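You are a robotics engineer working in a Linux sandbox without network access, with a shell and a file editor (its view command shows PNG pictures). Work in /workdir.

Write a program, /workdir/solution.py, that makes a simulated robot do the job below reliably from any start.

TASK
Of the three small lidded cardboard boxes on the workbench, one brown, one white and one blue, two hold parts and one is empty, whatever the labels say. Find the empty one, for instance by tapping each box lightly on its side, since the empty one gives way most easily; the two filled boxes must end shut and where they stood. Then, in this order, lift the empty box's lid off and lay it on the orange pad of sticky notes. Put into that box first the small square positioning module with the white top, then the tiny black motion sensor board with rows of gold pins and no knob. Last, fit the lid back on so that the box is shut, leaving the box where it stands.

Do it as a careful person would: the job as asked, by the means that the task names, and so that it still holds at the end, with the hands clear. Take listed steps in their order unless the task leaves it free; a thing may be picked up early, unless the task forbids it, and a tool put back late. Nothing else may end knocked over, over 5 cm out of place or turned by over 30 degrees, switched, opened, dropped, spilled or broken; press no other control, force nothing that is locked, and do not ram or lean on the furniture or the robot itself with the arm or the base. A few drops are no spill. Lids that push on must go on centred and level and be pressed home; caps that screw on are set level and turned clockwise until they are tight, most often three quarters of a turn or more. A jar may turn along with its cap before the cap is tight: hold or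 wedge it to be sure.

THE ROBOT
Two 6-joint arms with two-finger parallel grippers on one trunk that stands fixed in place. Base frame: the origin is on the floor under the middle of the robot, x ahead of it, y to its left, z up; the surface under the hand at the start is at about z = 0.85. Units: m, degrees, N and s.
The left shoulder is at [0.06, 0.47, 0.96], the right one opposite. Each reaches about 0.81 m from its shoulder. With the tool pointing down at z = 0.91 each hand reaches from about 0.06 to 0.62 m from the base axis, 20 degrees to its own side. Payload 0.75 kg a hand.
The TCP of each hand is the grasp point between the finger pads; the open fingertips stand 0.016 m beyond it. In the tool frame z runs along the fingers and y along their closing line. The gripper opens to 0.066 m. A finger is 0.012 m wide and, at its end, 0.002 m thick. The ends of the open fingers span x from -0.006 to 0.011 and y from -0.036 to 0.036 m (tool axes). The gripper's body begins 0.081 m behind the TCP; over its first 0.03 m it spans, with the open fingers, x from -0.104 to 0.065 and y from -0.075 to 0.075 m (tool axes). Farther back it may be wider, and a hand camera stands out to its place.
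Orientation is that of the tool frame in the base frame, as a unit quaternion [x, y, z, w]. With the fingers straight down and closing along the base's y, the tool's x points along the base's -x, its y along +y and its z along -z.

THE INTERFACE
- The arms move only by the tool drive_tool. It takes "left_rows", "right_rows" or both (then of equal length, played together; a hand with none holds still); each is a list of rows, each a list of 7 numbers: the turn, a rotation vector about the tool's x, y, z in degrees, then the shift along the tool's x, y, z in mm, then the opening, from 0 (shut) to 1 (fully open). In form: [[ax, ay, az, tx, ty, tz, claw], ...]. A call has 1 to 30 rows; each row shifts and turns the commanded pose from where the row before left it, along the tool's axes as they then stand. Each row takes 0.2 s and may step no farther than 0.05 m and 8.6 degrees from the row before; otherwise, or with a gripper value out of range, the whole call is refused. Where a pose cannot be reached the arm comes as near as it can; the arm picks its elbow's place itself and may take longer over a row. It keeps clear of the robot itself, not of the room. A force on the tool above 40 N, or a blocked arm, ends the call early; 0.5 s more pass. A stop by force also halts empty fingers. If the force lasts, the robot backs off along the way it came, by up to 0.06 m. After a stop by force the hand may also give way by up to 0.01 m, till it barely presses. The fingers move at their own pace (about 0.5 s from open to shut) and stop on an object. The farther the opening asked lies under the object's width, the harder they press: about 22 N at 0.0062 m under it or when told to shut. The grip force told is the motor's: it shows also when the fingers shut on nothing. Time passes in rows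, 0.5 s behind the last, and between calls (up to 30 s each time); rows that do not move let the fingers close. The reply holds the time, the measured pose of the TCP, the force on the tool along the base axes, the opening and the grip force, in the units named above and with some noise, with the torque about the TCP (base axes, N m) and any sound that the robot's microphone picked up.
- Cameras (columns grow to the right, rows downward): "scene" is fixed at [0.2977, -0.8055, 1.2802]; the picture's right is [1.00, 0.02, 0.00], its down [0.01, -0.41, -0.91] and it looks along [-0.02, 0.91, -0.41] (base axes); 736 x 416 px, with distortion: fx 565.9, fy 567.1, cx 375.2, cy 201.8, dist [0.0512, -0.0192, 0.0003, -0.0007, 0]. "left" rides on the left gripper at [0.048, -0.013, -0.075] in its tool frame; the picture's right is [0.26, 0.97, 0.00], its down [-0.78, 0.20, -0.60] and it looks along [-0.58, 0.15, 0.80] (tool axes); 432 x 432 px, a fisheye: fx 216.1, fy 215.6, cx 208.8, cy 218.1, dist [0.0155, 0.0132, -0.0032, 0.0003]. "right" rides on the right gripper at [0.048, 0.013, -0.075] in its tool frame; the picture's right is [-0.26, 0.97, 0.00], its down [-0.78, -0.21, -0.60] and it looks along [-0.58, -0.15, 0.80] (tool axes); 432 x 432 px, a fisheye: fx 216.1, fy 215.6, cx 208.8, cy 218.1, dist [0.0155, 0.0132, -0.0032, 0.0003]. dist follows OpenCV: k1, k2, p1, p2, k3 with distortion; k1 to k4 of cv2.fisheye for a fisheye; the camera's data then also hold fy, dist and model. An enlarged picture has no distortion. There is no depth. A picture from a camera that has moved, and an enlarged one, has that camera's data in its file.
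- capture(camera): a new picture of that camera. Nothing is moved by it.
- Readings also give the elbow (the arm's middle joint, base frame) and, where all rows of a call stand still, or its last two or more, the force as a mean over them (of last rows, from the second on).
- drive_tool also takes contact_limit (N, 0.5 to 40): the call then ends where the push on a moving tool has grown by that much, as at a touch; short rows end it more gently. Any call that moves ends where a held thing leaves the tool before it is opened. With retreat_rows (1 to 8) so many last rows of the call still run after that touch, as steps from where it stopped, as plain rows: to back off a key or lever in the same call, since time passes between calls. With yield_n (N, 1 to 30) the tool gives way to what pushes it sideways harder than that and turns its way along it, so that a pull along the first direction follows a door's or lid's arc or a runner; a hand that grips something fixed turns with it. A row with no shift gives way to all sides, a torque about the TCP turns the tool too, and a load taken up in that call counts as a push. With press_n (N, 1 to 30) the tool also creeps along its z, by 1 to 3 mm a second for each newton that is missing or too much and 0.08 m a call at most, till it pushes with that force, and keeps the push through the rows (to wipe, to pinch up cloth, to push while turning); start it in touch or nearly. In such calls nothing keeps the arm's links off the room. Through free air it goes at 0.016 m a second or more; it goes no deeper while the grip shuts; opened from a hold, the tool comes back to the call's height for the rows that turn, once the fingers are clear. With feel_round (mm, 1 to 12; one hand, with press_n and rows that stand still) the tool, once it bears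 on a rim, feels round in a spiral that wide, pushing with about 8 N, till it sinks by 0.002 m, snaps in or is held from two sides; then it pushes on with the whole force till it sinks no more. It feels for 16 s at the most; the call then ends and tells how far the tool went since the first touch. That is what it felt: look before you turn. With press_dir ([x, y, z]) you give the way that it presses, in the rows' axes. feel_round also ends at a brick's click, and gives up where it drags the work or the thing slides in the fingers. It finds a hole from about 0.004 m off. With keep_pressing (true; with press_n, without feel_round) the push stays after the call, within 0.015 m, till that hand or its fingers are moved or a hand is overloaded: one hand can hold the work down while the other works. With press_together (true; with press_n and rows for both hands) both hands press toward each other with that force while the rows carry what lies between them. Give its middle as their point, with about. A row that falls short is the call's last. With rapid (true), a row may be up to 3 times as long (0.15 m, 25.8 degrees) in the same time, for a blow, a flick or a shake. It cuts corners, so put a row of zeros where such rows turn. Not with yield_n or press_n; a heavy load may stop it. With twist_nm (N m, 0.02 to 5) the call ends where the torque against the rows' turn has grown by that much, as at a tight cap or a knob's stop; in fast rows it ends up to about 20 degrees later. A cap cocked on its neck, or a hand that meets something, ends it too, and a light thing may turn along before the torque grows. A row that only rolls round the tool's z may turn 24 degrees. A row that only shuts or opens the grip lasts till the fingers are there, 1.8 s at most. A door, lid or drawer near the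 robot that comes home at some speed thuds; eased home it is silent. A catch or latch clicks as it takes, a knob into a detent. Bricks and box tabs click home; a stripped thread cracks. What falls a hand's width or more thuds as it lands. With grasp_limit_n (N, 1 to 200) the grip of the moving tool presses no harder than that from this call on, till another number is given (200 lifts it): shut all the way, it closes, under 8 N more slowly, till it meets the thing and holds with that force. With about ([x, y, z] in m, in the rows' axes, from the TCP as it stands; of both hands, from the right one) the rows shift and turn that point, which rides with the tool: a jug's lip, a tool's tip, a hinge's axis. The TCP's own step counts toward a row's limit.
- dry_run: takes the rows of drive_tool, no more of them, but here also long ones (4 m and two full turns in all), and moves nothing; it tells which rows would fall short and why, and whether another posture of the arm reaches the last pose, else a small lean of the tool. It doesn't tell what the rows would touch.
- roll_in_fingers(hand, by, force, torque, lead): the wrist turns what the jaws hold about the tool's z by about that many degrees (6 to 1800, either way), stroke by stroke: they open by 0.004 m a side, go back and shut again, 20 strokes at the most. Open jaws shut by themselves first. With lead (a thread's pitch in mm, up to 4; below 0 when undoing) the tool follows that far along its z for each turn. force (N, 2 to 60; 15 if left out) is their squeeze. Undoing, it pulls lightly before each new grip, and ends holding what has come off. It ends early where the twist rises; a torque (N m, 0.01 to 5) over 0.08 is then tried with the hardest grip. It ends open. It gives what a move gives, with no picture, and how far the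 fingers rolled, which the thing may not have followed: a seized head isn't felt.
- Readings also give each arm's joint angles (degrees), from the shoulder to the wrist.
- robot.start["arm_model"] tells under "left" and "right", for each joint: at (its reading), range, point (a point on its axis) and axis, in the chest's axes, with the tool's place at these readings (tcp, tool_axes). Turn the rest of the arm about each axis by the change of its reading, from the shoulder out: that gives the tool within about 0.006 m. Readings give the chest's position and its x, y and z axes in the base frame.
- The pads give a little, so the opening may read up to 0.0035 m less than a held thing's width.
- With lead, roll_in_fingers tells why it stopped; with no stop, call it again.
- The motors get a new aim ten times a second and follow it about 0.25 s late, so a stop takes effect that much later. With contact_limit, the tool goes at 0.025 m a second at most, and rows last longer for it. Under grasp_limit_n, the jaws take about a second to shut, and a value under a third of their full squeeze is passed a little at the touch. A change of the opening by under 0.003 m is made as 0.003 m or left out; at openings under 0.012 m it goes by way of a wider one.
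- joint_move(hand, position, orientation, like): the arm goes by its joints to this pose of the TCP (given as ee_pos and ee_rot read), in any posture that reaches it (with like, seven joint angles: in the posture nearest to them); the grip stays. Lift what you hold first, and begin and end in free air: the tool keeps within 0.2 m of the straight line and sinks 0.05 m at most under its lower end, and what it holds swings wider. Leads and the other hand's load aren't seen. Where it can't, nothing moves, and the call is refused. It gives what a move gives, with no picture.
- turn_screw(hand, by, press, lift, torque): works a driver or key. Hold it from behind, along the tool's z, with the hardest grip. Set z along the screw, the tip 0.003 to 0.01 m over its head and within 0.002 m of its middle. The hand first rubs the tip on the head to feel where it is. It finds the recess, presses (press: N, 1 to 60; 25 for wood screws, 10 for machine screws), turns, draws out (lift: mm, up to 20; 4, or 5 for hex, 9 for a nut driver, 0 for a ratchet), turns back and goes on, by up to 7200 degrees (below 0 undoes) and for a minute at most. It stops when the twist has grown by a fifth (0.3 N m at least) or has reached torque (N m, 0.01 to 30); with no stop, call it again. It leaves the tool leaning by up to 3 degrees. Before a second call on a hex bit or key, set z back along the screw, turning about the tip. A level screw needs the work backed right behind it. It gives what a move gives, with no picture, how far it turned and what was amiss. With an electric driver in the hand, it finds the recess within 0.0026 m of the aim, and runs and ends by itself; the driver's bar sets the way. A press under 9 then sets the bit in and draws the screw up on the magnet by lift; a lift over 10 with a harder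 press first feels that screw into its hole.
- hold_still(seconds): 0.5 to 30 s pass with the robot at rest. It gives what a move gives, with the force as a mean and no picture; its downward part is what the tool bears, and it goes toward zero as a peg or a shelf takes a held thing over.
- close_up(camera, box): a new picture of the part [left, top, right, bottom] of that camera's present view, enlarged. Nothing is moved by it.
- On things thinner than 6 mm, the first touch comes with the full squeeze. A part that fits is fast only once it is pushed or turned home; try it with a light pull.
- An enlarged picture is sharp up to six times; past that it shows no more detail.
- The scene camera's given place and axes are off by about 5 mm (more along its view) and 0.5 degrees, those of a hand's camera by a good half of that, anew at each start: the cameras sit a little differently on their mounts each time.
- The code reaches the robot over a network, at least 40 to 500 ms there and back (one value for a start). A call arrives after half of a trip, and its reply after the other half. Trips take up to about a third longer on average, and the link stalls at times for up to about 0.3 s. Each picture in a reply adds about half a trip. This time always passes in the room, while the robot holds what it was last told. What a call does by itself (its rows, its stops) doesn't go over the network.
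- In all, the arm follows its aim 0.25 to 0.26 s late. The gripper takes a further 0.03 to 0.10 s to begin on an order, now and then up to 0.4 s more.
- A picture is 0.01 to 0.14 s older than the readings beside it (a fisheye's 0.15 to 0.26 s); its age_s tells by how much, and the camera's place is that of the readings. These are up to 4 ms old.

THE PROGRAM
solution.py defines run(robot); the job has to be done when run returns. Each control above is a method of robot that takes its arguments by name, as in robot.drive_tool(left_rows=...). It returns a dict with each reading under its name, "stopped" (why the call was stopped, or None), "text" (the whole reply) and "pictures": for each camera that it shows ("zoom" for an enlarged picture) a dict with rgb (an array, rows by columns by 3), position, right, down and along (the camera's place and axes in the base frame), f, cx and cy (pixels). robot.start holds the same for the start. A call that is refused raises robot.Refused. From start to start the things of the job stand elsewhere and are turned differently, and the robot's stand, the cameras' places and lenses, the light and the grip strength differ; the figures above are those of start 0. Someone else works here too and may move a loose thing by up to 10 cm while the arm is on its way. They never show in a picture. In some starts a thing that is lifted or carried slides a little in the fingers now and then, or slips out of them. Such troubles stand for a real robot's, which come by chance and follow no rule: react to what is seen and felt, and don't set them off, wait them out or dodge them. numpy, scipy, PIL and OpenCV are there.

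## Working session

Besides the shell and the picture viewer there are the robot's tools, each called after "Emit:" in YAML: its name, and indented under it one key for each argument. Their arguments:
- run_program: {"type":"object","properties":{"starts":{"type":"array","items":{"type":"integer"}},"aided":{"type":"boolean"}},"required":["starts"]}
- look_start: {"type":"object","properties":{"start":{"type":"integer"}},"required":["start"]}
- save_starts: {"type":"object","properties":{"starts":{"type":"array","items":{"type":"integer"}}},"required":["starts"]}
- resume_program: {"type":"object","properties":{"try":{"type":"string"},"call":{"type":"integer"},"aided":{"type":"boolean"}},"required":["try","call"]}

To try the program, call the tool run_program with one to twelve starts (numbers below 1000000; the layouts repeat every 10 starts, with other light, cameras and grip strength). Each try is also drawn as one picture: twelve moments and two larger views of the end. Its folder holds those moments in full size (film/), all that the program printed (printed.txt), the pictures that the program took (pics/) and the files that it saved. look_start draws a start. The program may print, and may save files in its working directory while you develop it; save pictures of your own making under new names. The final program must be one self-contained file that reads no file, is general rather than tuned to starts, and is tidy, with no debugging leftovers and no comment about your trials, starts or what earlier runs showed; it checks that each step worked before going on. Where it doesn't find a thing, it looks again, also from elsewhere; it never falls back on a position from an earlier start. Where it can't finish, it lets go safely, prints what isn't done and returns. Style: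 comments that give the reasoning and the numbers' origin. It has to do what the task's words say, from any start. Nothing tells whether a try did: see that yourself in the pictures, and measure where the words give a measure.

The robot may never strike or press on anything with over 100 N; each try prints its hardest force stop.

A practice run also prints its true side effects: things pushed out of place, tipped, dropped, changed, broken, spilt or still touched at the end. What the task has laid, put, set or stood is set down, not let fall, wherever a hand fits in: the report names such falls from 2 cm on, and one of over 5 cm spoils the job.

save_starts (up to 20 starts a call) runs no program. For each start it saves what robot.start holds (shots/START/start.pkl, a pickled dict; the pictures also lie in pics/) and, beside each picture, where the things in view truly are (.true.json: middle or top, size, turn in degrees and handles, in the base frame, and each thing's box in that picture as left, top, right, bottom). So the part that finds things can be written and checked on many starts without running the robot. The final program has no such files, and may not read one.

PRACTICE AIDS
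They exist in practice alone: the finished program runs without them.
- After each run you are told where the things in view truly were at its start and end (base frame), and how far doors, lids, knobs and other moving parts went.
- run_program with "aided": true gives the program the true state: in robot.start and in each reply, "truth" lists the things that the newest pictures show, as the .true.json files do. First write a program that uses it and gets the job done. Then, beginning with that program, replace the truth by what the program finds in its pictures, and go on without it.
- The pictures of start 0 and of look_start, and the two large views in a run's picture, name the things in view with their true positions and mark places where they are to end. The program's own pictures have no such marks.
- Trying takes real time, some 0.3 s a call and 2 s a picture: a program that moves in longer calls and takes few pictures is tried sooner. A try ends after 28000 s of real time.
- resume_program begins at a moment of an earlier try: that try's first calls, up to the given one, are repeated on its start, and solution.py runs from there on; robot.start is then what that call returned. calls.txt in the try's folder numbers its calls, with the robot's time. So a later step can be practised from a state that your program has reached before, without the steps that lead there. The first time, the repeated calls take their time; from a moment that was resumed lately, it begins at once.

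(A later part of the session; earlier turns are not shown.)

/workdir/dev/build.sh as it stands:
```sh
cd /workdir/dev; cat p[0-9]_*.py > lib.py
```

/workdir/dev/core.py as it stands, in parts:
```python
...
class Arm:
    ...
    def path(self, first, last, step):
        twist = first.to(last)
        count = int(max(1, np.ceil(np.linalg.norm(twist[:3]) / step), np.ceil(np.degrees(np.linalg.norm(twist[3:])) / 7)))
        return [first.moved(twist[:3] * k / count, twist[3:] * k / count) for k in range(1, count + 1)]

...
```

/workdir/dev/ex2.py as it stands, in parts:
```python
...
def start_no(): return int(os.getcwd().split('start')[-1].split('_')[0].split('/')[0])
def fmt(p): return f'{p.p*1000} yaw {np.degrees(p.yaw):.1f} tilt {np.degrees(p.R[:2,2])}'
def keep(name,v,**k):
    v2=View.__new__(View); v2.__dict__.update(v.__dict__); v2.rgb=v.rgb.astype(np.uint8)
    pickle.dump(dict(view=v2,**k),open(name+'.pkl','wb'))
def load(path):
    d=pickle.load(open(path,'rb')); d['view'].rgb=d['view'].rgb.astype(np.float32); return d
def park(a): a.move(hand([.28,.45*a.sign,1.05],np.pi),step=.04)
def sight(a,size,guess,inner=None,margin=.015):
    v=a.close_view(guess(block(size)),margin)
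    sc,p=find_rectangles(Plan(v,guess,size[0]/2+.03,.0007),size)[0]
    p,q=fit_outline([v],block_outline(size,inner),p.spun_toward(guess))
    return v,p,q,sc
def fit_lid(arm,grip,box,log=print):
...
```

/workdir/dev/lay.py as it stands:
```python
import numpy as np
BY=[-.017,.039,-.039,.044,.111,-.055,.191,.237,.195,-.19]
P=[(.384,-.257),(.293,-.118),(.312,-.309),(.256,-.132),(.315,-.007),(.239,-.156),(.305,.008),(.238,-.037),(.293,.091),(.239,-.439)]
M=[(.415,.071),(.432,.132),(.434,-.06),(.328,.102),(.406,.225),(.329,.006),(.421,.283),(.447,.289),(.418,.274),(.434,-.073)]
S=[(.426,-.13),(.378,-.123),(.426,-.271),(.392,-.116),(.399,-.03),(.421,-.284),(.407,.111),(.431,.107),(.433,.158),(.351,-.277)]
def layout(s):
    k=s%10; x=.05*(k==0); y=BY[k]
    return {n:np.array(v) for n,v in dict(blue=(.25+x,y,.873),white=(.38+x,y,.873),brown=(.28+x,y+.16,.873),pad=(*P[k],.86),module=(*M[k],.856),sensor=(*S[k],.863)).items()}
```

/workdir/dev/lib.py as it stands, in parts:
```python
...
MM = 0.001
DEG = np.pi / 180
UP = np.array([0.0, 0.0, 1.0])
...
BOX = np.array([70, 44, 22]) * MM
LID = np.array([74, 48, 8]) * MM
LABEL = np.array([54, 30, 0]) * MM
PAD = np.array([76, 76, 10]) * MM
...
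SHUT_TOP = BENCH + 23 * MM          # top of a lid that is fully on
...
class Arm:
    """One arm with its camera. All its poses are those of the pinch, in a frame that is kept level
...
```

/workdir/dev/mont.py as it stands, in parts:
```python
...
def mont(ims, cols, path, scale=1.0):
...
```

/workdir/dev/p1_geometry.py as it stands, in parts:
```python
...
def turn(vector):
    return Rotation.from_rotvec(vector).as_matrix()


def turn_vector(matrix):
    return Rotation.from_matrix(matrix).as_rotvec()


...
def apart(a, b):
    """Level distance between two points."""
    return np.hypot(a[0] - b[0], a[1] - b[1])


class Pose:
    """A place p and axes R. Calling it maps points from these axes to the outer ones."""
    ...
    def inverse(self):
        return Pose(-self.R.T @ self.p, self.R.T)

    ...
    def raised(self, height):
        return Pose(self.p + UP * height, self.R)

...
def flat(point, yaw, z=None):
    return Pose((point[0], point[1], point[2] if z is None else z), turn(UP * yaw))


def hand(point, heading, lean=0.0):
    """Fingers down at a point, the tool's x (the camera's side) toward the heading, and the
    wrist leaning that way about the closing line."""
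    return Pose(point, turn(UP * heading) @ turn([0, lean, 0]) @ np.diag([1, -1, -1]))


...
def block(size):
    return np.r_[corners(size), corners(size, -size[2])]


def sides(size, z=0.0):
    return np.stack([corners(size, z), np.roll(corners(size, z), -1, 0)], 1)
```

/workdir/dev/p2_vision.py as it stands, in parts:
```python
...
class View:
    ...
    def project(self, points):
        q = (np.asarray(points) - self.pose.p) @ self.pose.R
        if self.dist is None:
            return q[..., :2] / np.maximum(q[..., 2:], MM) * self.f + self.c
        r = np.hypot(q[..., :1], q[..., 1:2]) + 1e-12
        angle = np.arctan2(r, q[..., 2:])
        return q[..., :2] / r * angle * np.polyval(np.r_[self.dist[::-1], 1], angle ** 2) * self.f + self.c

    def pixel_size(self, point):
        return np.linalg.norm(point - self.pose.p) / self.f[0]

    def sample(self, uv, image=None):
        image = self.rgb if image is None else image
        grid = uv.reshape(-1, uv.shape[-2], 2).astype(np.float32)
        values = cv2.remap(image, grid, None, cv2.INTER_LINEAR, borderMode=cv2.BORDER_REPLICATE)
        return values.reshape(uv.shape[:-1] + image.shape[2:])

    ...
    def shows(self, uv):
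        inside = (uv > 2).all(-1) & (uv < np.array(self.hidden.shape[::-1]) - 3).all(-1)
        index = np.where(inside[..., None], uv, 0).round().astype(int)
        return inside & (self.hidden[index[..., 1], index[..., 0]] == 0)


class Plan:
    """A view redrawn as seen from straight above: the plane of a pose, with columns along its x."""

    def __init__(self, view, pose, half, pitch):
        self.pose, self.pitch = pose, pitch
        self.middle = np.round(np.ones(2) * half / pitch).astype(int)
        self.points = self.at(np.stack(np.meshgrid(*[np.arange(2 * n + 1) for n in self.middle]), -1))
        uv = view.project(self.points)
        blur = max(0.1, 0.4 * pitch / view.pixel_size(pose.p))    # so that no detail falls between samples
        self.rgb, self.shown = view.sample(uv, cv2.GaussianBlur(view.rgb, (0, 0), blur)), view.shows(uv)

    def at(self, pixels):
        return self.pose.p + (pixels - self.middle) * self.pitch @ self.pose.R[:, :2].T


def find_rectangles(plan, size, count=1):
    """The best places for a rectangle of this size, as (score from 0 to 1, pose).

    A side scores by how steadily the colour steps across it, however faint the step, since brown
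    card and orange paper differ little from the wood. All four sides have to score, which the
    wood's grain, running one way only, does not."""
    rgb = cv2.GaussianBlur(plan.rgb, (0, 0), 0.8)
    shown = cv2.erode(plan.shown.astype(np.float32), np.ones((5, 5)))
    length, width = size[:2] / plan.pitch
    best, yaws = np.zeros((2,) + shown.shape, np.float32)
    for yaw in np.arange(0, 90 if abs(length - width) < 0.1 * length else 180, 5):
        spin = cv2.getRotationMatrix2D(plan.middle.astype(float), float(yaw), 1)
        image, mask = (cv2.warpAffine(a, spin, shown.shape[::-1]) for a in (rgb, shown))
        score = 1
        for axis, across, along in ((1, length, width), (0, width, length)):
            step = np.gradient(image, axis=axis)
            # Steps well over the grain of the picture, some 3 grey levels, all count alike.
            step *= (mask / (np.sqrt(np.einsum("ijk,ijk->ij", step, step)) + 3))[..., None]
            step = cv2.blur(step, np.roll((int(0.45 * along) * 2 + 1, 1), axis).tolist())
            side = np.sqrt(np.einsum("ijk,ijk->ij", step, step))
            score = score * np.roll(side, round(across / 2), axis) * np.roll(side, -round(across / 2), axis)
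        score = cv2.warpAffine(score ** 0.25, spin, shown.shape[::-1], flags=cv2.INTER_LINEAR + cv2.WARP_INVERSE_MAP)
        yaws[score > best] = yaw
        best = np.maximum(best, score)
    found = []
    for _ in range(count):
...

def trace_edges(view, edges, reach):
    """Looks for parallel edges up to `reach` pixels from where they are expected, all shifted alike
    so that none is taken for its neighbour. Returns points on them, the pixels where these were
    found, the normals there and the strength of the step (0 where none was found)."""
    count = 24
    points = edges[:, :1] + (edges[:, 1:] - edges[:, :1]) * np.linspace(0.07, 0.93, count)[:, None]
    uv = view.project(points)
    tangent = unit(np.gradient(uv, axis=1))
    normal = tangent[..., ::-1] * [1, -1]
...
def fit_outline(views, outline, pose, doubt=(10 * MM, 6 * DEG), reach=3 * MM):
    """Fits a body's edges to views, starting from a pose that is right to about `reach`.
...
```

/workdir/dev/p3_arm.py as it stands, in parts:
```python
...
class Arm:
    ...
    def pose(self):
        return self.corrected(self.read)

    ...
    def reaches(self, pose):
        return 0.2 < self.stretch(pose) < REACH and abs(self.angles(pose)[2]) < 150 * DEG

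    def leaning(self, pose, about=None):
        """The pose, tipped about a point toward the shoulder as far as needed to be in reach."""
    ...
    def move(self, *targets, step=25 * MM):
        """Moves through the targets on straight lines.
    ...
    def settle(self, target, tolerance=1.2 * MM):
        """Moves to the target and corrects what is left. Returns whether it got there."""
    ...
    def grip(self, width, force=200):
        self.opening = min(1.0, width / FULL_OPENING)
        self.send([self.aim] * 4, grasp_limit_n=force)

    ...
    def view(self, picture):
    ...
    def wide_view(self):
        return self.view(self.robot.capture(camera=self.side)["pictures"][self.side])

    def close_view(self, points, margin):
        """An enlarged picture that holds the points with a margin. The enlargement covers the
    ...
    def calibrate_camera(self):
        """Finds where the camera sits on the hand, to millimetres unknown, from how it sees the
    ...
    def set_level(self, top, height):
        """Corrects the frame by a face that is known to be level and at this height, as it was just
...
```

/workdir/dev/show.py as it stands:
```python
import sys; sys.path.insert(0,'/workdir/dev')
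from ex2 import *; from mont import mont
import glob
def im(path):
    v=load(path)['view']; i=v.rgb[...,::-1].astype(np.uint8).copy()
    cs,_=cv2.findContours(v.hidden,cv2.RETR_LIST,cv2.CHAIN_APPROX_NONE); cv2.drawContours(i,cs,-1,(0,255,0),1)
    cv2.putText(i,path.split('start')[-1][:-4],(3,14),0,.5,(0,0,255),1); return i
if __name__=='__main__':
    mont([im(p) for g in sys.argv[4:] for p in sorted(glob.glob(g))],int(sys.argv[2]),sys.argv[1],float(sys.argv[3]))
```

View /workdir/dev/m1.png

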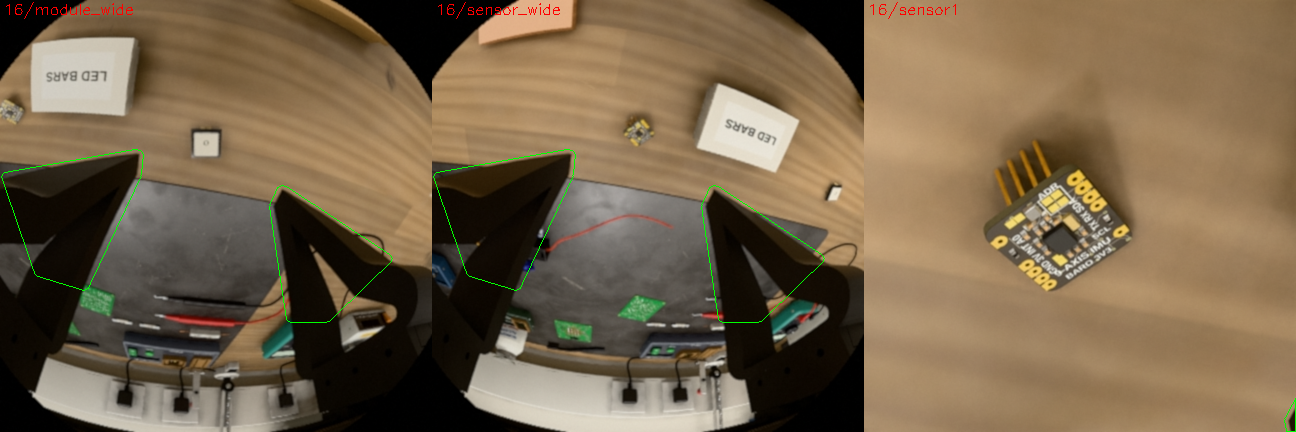

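View /workdir/runs/012_start16/film.png

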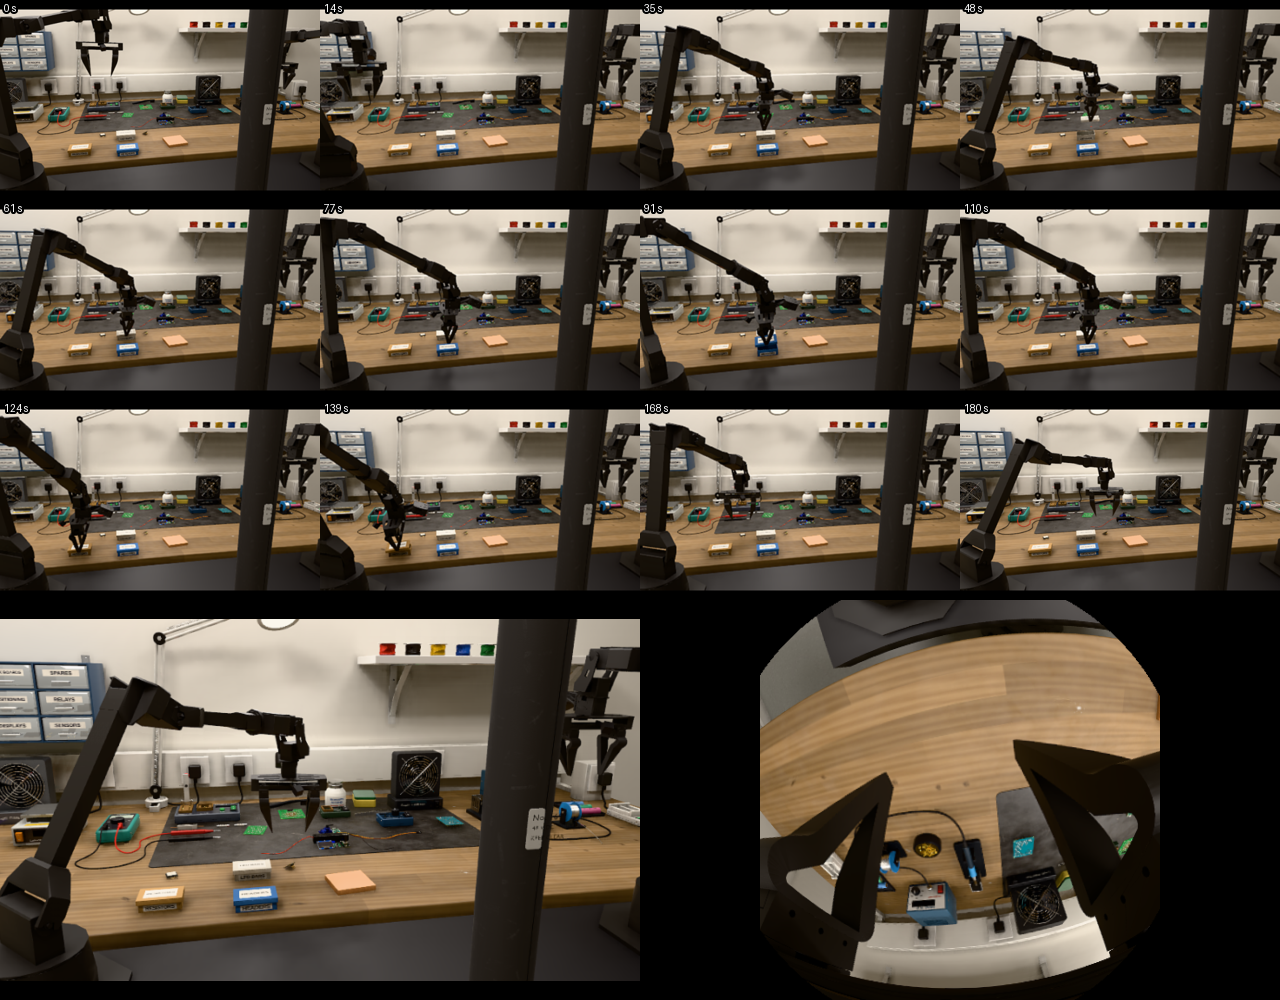

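```bash
cd /workdir && cp solution.py dev/e_peek.py && cat > solution.py <<'EOF'
import sys; sys.path.insert(0,'/workdir/dev')
from ex2 import *
def run(robot):
    L=layout(start_no()); arms=[Arm(robot,s) for s in('left','right')]
    for a in arms: park(a)
    a=arms[1]; a.move(hand([.33,-.3,1.03],np.pi)); print(a.calibrate_camera())
    a.move(hand(L['blue']+UP*.03,-np.pi/2)); v,p,q,sc=sight(a,LID,flat(L['blue'],np.pi/2),LABEL); lid=a.set_level(p,SHUT_TOP); print(fmt(lid),q)
    a.move(a.pose.raised(.05))
    for name in('sensor','module'):
      c=L[name]*[1,1,0]+UP*.856
      for k,(hd,lean) in enumerate([(180,-20),(180,30),(225,30),(270,30),(135,30),(90,30)]):
        if name=='module' and k>2: break
        t=hand(c,hd*DEG,lean*DEG)@Pose([-.015,0,-.03]); t.p[2]=max(t.p[2],.895)
        a.move(a.leaning(t,c)); keep(f'{name}{k}',a.close_view(flat(c+UP*.007,0)(block(np.array([.02,.02,.013]))),.008),c=c)
EOF
```

```text
(no output)
```

Emit:
run_program:
  starts: [9]

```text
start 9: the program ran to its end; ended at 47 s after 26 calls; force stops 0; side effects: none; picture: runs/013_start9/film.png
truly, at the start (base frame, m): box lid middle [0.38, -0.19, 0.869], turned -90.0 degrees; sticky notes middle [0.239, -0.439, 0.855], turned -57.0 degrees; positioning module middle [0.434, -0.073, 0.853], turned 37.0 degrees; parts box middle [0.38, -0.19, 0.861], turned -90.0 degrees; motion sensor board middle [0.351, -0.277, 0.856], turned 148.0 degrees; probe lead middle [0.542, 0.424, 0.857]; probe lead middle [0.61, 0.395, 0.86]; meter dial middle [0.69, 0.45, 0.89], turned to -60.0 degrees (shut -60.0, open 60.0); hot plate switch middle [0.641, 0.647, 0.877], turned to -12.0 degrees (shut -12.0, open 12.0); multimeter middle [0.696, 0.45, 0.873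], turned -90.0 degrees; test probe middle [0.665, 0.265, 0.857], turned -90.0 degrees; reflow hot plate middle [0.718, 0.605, 0.883], turned -90.0 degrees; brass tip cleaner middle [0.56, -0.61, 0.863], turned -90.0 degrees; soldering iron middle [0.629, -0.525, 0.891], turned 0.0 degrees; solder wire middle [0.538, -0.702, 0.876]; iron cord middle [0.552, -0.682, 0.857]
truly, at the end (base frame, m): 
truly, parts that move: meter dial turns from -60 (shut) to 60 (open) degrees: -60 at the start, -60 to -60 on the way, -60 at the end; hot plate switch turns from -12 (shut) to 12 (open) degrees: -12 at the start, -12 to -12 on the way, -12 at the end; solder spool turns from 0 (shut) to 360 (open) degrees: -0 at the start, -0 to -0 on the way, -0 at the end; encoder knob turns from 0 (shut) to 360 (open) degrees: 0 at the start, 0 to 0 on the way, 0 at the end; servo tester switch turns from -12 (shut) to 12 (open) degrees: -12 at the start, -12 to -12 on the way, -12 at the end; servo tester dial turns from -90 (shut) to 90 (open) degrees: 0 at the start, 0 to 0 on the way, 0 at the end
True
[ 246.5 -192.   873. ] yaw 91.1 tilt [0. 0.] 0.8802083333333334
```

```bash
cd /workdir && R=runs/013_start9; python3 dev/show.py dev/m1.png 3 0.9 "$R/sensor?.pkl" "$R/module?.pkl"
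```

```text
(no output)
```

View /workdir/dev/m1.png

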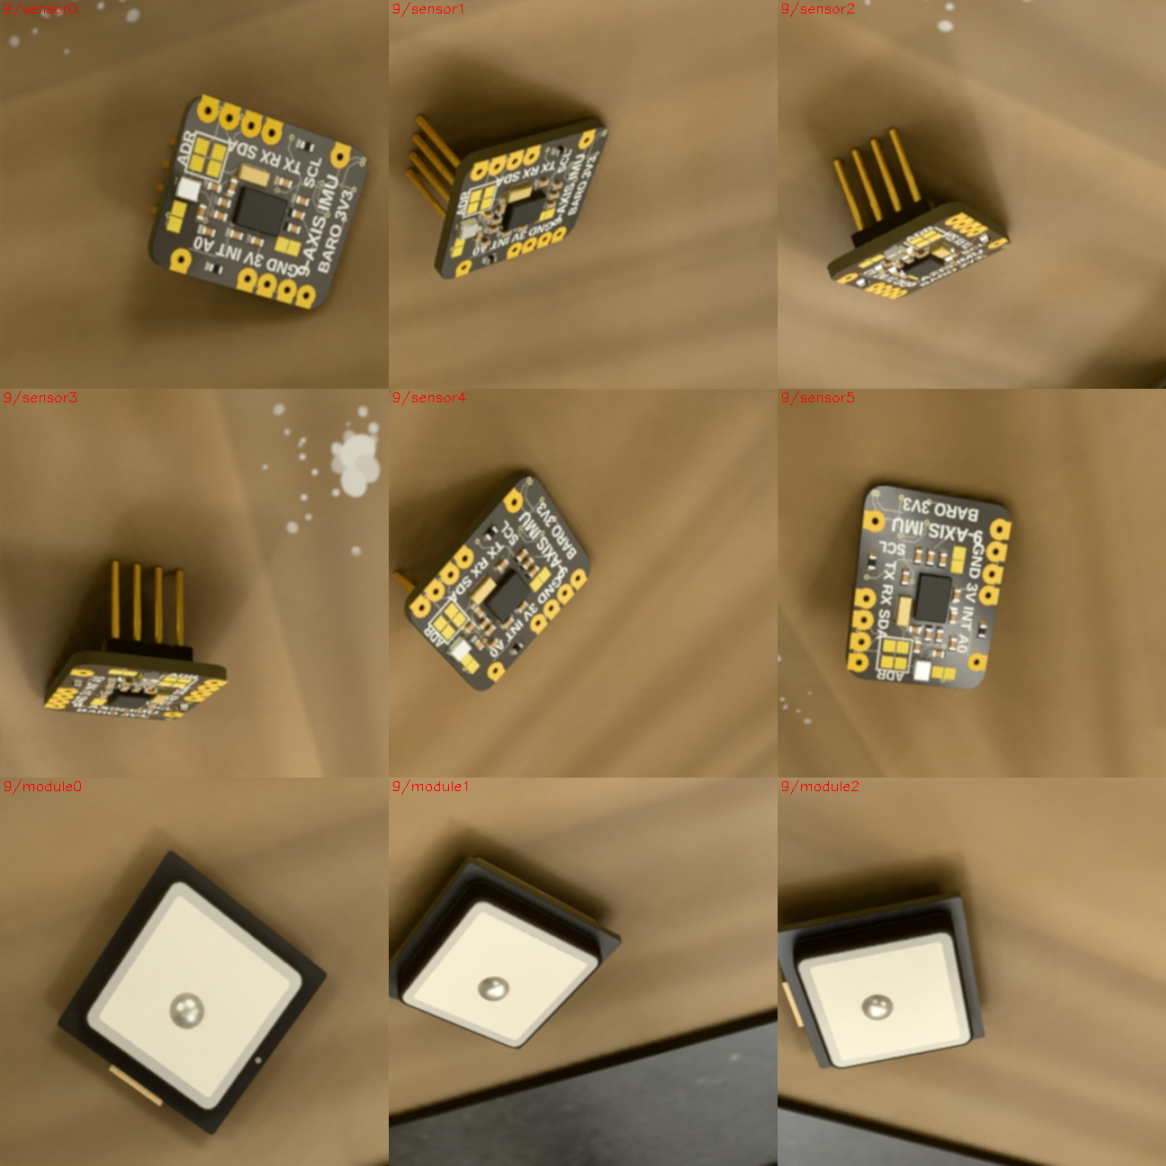

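```bash
cd /workdir
python3 - <<'EOF'
import re
s=open('/workdir/dev/p2_vision.py').read()
a=s.index('class Plan:'); b=s.index('def trace_edges')
s=s[:a]+'''class Plan:
    """A view redrawn as seen squarely from above the x-y plane of a pose, columns along its x."""

    def __init__(self, view, pose, half, pitch):
        across, down = (np.arange(-n, n + 1) * pitch for n in np.round(np.ones(2) * half / pitch))
        self.local = np.stack(np.meshgrid(across, down), -1)
        self.points = pose.p + self.local @ pose.R[:, :2].T
        uv = view.project(self.points)
        blur = max(0.1, 0.4 * pitch / view.pixel_size(pose.p))    # so that no detail falls between samples
        self.rgb, self.shown = view.sample(uv, cv2.GaussianBlur(view.rgb, (0, 0), blur)), view.shows(uv)


def peaks(score, spacing, count):
    """The highest places of a map, at least `spacing` pixels apart, as (value, (row, column))."""
    score = np.array(score, np.float32)
    for _ in range(count):
        _, value, _, (column, row) = cv2.minMaxLoc(score)
        yield value, (row, column)
        cv2.circle(score, (column, row), int(spacing), 0, -1)


def find_rectangles(view, centre, radius, size, pitch, slope=0.0, count=1):
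    """The best places for a rectangle within a radius of a point and at its height, as (score from
    0 to 1, pose). With a slope, the rectangle's x end is the higher one.

    A side scores by how steadily the colour steps across it, however faint the step, since brown
    card and orange paper differ little from the wood. All four sides have to score, which the
    wood's grain, running one way only, does not."""
    length, width = size[:2] / pitch
    found = []
    for yaw in np.arange(0, 360 if slope else 90 if length == width else 180, 5) * DEG:
        plane = flat(centre, yaw) @ Pose(R=turn([0, -slope, 0]))
        plan = Plan(view, plane, radius + size[:2] / 2 + 3 * pitch, pitch)
        rgb, shown = cv2.GaussianBlur(plan.rgb, (0, 0), 0.8), cv2.erode(plan.shown.astype(np.float32), np.ones((5, 5)))
        score = np.linalg.norm(plan.local, axis=2) < radius
        for axis, across, along in ((1, length, width), (0, width, length)):
            step = np.gradient(rgb, axis=axis)
            # Steps well over the picture's grain, some 3 grey levels, all count alike.
            step *= (shown / (np.linalg.norm(step, axis=2) + 3))[..., None]
            side = np.linalg.norm(cv2.blur(step, np.roll((int(0.45 * along) * 2 + 1, 1), axis).tolist()), axis=2)
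            score = score * np.roll(side, round(across / 2), axis) * np.roll(side, -round(across / 2), axis)
        for value, index in peaks(score, width, count):
            sight = plan.points[index] - view.pose.p
            found.append((value ** 0.25, Pose(view.pose.p + sight * (centre - view.pose.p)[2] / sight[2], plane.R)))
    best = []
    for score, pose in sorted(found, key=lambda entry: -entry[0]):
        if all(apart(pose.p, other.p) > size[1] for _, other in best):
            best.append((score, pose))
    return best[:count]


'''+s[b:]
open('/workdir/dev/p2_vision.py','w').write(s)
s=open('/workdir/dev/ex2.py').read()
s=s.replace("find_rectangles(Plan(v,guess,size[0]/2+.03,.0007),size)[0]","find_rectangles(v,guess.p,.02,size,.0008)[0]")
open('/workdir/dev/ex2.py','w').write(s)
EOF
sh dev/build.sh; cat > dev/t3.py <<'EOF'
import sys,time; sys.path.insert(0,'/workdir/dev')
from ex2 import *; from mont import mont
ims=[]
for f in [f'runs/013_start9/sensor{k}.pkl' for k in (0,1,4,5)]+['runs/012_start16/sensor0.pkl','runs/012_start16/sensor1.pkl']:
    d=load(f); v=d['view']; c=d['c']*[1,1,0]+UP*.857
    t=time.time(); size=np.array([21,18,1.2])*MM
    sc,p=find_rectangles(v,c,.012,size,.0004,32*DEG)[0]; print(f,round(sc,2),fmt(p),round(time.time()-t,2))
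    for Ln in (20,21,22,23):
        size=np.array([Ln,18,1.2])*MM
        q,qq=fit_outline([v],lambda e,px:sides(size*[.9,1,1])[[0,2]][:,None].tolist()+sides(size*[1,.9,1])[[1,3]][:,None].tolist(),p,(.01,.2),1.2*MM)
        print('   ',Ln,fmt(q),round(np.degrees(q.tilt),1),round(qq,2))
        if Ln==21: ims.append(Plan(v,q,.014,.0001).rgb[...,::-1].astype(np.uint8))
for f in [f'runs/013_start9/module{k}.pkl' for k in (0,1,2)]+['runs/012_start16/module0.pkl']:
    d=load(f); v=d['view']; c=d['c']*[1,1,0]+UP*.856; size=np.array([17.5,17.5,0])*MM
    sc,p=find_rectangles(v,c,.012,size,.0004)[0]
    q,qq=fit_outline([v],lambda e,px:sides(size*[.9,1,1])[[0,2]][:,None].tolist()+sides(size*[1,.9,1])[[1,3]][:,None].tolist(),p,(.01,.02),1.2*MM)
    print(f,round(sc,2),fmt(q),round(qq,2)); ims.append(Plan(v,q,.014,.0001).rgb[...,::-1].astype(np.uint8))
mont(ims,5,'dev/m1.png')
EOF
python3 dev/t3.py
```

```text
runs/013_start9/sensor0.pkl 0.71 [ 352.3 -272.4  857. ] yaw -120.0 tilt [15.2 26.3] 0.25
    20 [ 352.4 -272.   857.2] yaw -119.9 tilt [16.8 26.2] 32.9 0.86
    21 [ 352.5 -271.9  857.2] yaw -119.4 tilt [19.  29.3] 37.6 0.81
    22 [ 352.4 -272.1  857.6] yaw -119.0 tilt [20.2 30. ] 39.1 0.72
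    23 [ 352.5 -272.1  858.2] yaw -118.4 tilt [21.8 32.3] 42.9 0.69
runs/013_start9/sensor1.pkl 0.56 [ 350.2 -285.9  857. ] yaw -120.0 tilt [15.2 26.3] 0.23
    20 [ 348.5 -285.9  859.4] yaw -123.7 tilt [15.9 27.2] 33.3 0.48
    21 [ 349.7 -286.2  858.3] yaw -125.7 tilt [15.6 29. ] 35.0 0.5
    22 [ 349.3 -286.6  858.7] yaw -124.3 tilt [15.7 28. ] 34.1 0.43
    23 [ 351.  -287.   856.9] yaw -125.8 tilt [15.4 29.3] 35.3 0.44
runs/013_start9/sensor4.pkl 0.7 [ 343.3 -279.1  857. ] yaw -120.0 tilt [15.2 26.3] 0.23
    20 [ 342.7 -279.4  856.7] yaw -120.9 tilt [20.7 22.9] 32.7 0.76
    21 [ 345.1 -283.1  852.2] yaw -121.1 tilt [18.5 24.7] 32.6 0.77
    22 [ 345.7 -283.6  851. ] yaw -121.2 tilt [18.  25.1] 32.6 0.86
    23 [ 347.9 -287.   846.8] yaw -121.8 tilt [15.8 27. ] 33.1 0.86
runs/013_start9/sensor5.pkl 0.77 [ 345.2 -272.4  857. ] yaw -120.0 tilt [15.2 26.3] 0.22
    20 [ 346.1 -271.9  858.8] yaw -121.0 tilt [28.2 20.1] 37.2 0.85
    21 [ 345.2 -276.2  854.4] yaw -120.7 tilt [23.  22.9] 34.5 0.8
    22 [ 344.8 -278.1  851.9] yaw -120.6 tilt [19.6 24.8] 33.5 0.71
    23 [ 344.6 -278.9  851.3] yaw -119.0 tilt [15.9 20.8] 27.2 0.73
runs/012_start16/sensor0.pkl 0.72 [406.  111.7 857. ] yaw -125.0 tilt [17.4 24.9] 0.2
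    20 [408.4 112.  846.7] yaw -127.2 tilt [19.9 19.4] 29.0 0.52
    21 [408.6 112.1 846.1] yaw -128.0 tilt [20.9 21.9] 31.9 0.51
    22 [408.5 111.8 845.4] yaw -128.2 tilt [20.5 21.9] 31.6 0.56
    23 [408.6 111.9 845.2] yaw -128.9 tilt [21.3 24. ] 34.0 0.58
runs/012_start16/sensor1.pkl 0.72 [406.4 112.2 857. ] yaw -130.0 tilt [19.5 23.3] 0.2
    20 [410.3 113.5 844.4] yaw -126.9 tilt [19.  18.5] 27.6 0.58
    21 [410.4 113.5 844.2] yaw -127.5 tilt [20.1 20.7] 30.3 0.55
    22 [409.8 113.2 846.4] yaw -130.1 tilt [20.2 24.3] 33.4 0.59
    23 [409.6 113.1 847.3] yaw -130.1 tilt [21.5 25.7] 35.8 0.57
runs/013_start9/module0.pkl 0.96 [436.  -74.1 862.4] yaw 39.7 tilt [3.2 2.7] 0.98
runs/013_start9/module1.pkl 0.85 [435.1 -84.1 851.4] yaw 37.0 tilt [0.4 2.9] 1.0
runs/013_start9/module2.pkl 0.96 [438.1 -81.2 858.4] yaw 37.6 tilt [-0.1  1.3] 1.0
runs/012_start16/module0.pkl 0.96 [421.1 281.  855.4] yaw 14.4 tilt [-2.9 -0.9] 1.0
```

View /workdir/dev/m1.png

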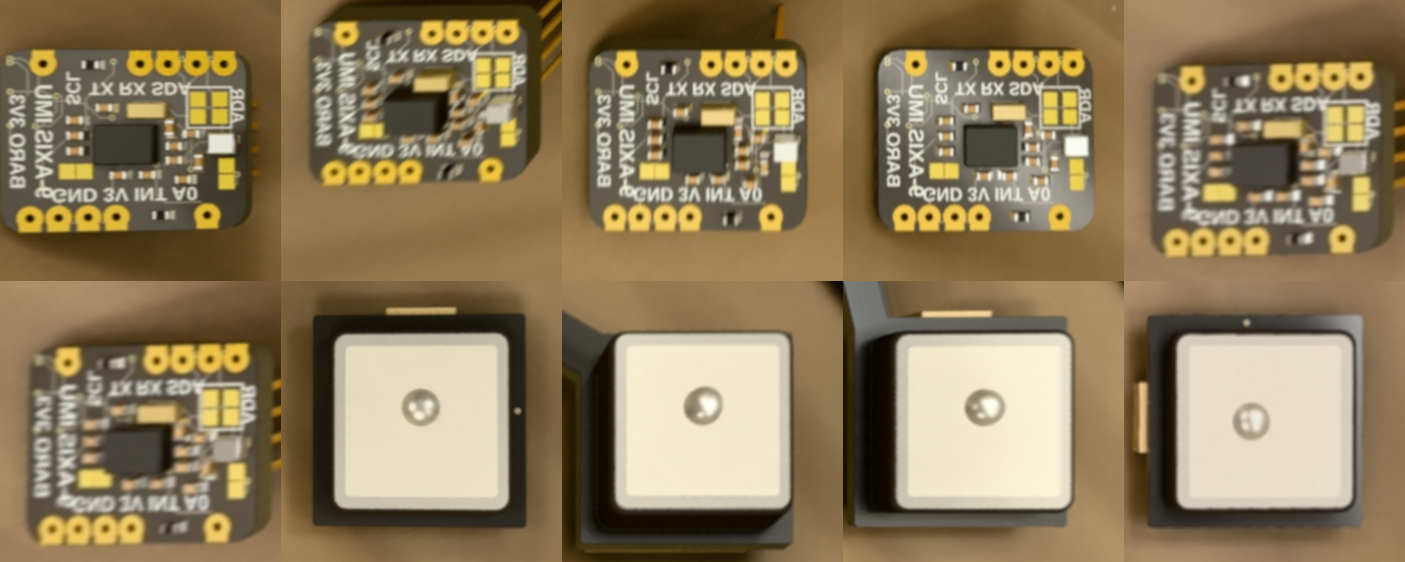

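```bash
cd /workdir
cat > solution.py <<'EOF'
import sys; sys.path.insert(0,'/workdir/dev')
from ex2 import *
def run(robot):
    f=open('log.txt','w')
    def log(*a): print(*a,file=f,flush=True)
    L=layout(start_no()); arms=[Arm(robot,s) for s in('left','right')]
    for a in arms: park(a)
    for a in arms:
        for k,y in enumerate((.3,.08)):
            a.move(a.leaning(hand([.33,y*a.sign,1.0],np.pi)),step=.04)
            if k==0: log('cal',a.calibrate_camera())
            keep(f'survey_{a.side}{k}',a.wide_view())
            for n in('module','sensor'):
                if abs(L[n][1]-y*a.sign)<.13: keep(f'{n}_survey{a.side}{k}',a.close_view(flat(L[n],0)(block(np.array([.03,.03,.01]))),.02),c=L[n])
        park(a)
    res=[]
    for name in('blue','brown','white','module','sensor','pad'):
        c=L[name]; a=min(arms,key=lambda a:apart(a.shoulder,c))
        for b in arms:
            if b is not a and apart(b.pose.p,[.28,.45*b.sign])>.02: b.move(b.pose.raised(.03)); park(b)
        hd=a.sign*np.pi/2
        if name in('pad','module','sensor'):
            for k,h in enumerate((.07,.025)):
                a.move(a.leaning(hand(c+UP*h,hd),c)); size=PAD if name=='pad' else np.array([.03,.03,.01])
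                keep(f'{name}_wide{k}',a.wide_view(),c=c)
                keep(f'{name}{k}',a.close_view(flat(c,0)(block(size)),.015 if name=='pad' else .008),c=c)
            a.move(a.leaning(hand(c+UP*.1,np.pi),c)); keep(f'{name}_wide2',a.wide_view(),c=c); continue
        lid=flat(c,hd); lean=next(l for l in np.arange(0,30,3)*DEG if a.reaches(hand(c,hd,l)))
        G=hand(-UP*.007,0,lean)
        peek=lambda lid: a.leaning(lid@G@Pose([-.025,.055*a.sign,-.04]),lid.p)
        t=a.leaning(lid@G@Pose([-.04,0,-.06]),lid.p); a.move(t.raised(.01)); a.move(t)
        v,p,q,sc=sight(a,LID,lid,LABEL); keep(f'{name}_far',v,p=p); log(name,'far',fmt(p),f'{q:.2f} {sc:.2f}'); far=lid=a.set_level(p,SHUT_TOP)
        a.settle((lid@G).raised(.03),2*MM)
        v,p,q,sc=sight(a,LID,lid,LABEL,.008); keep(f'{name}_near',v,p=p); log('  near',fmt(p),f'{q:.2f} {sc:.2f}'); lid=a.set_level(p,SHUT_TOP)
        log('  level',a.side,turn_vector(a.level)/DEG,a.rise*1000,'lean',lean/DEG)
        if q<.7: res.append(name+' lost'); a.move(a.pose.raised(.04)); continue
        ok=a.settle(lid@G); a.grip(0,6); w=a.width
        a.move((lid@G).raised(.012),step=.005); a.move((lid@G).raised(.03))
        v,p,q,sc=sight(a,LID,a.pose@G.inverse(),LABEL,.006); keep(f'{name}_held',v,p=p); grip=a.pose.inverse()@p
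        log('  held',ok,w,fmt(G@grip),f'{q:.2f}'); a.load=grip(block(LID))
        box=lid.raised(-.001)
        a.move(peek(lid)); keep(f'{name}_open',a.close_view(box(block(BOX)),.008),p=box,arm=a.pose)
        try: fit_lid(a,grip,box,log)
        except Trouble as e: print(name,e)
        a.grip(.062); a.load=None
        a.move((lid@G).raised(.03)); a.grip(.066)
        v,p,q,sc=sight(a,LID,lid,LABEL,.008); keep(f'{name}_after',v,p=p); d=lid.inverse()@p; log('  after',fmt(d),f'{q:.2f}')
        res.append(f'{name} {d.p*1000} {np.degrees(d.tilt):.1f}')
        a.move((lid@G).raised(.06))
    print(' | '.join(res))
EOF
cp solution.py dev/e_peek.py
```

```text
(no output)
```

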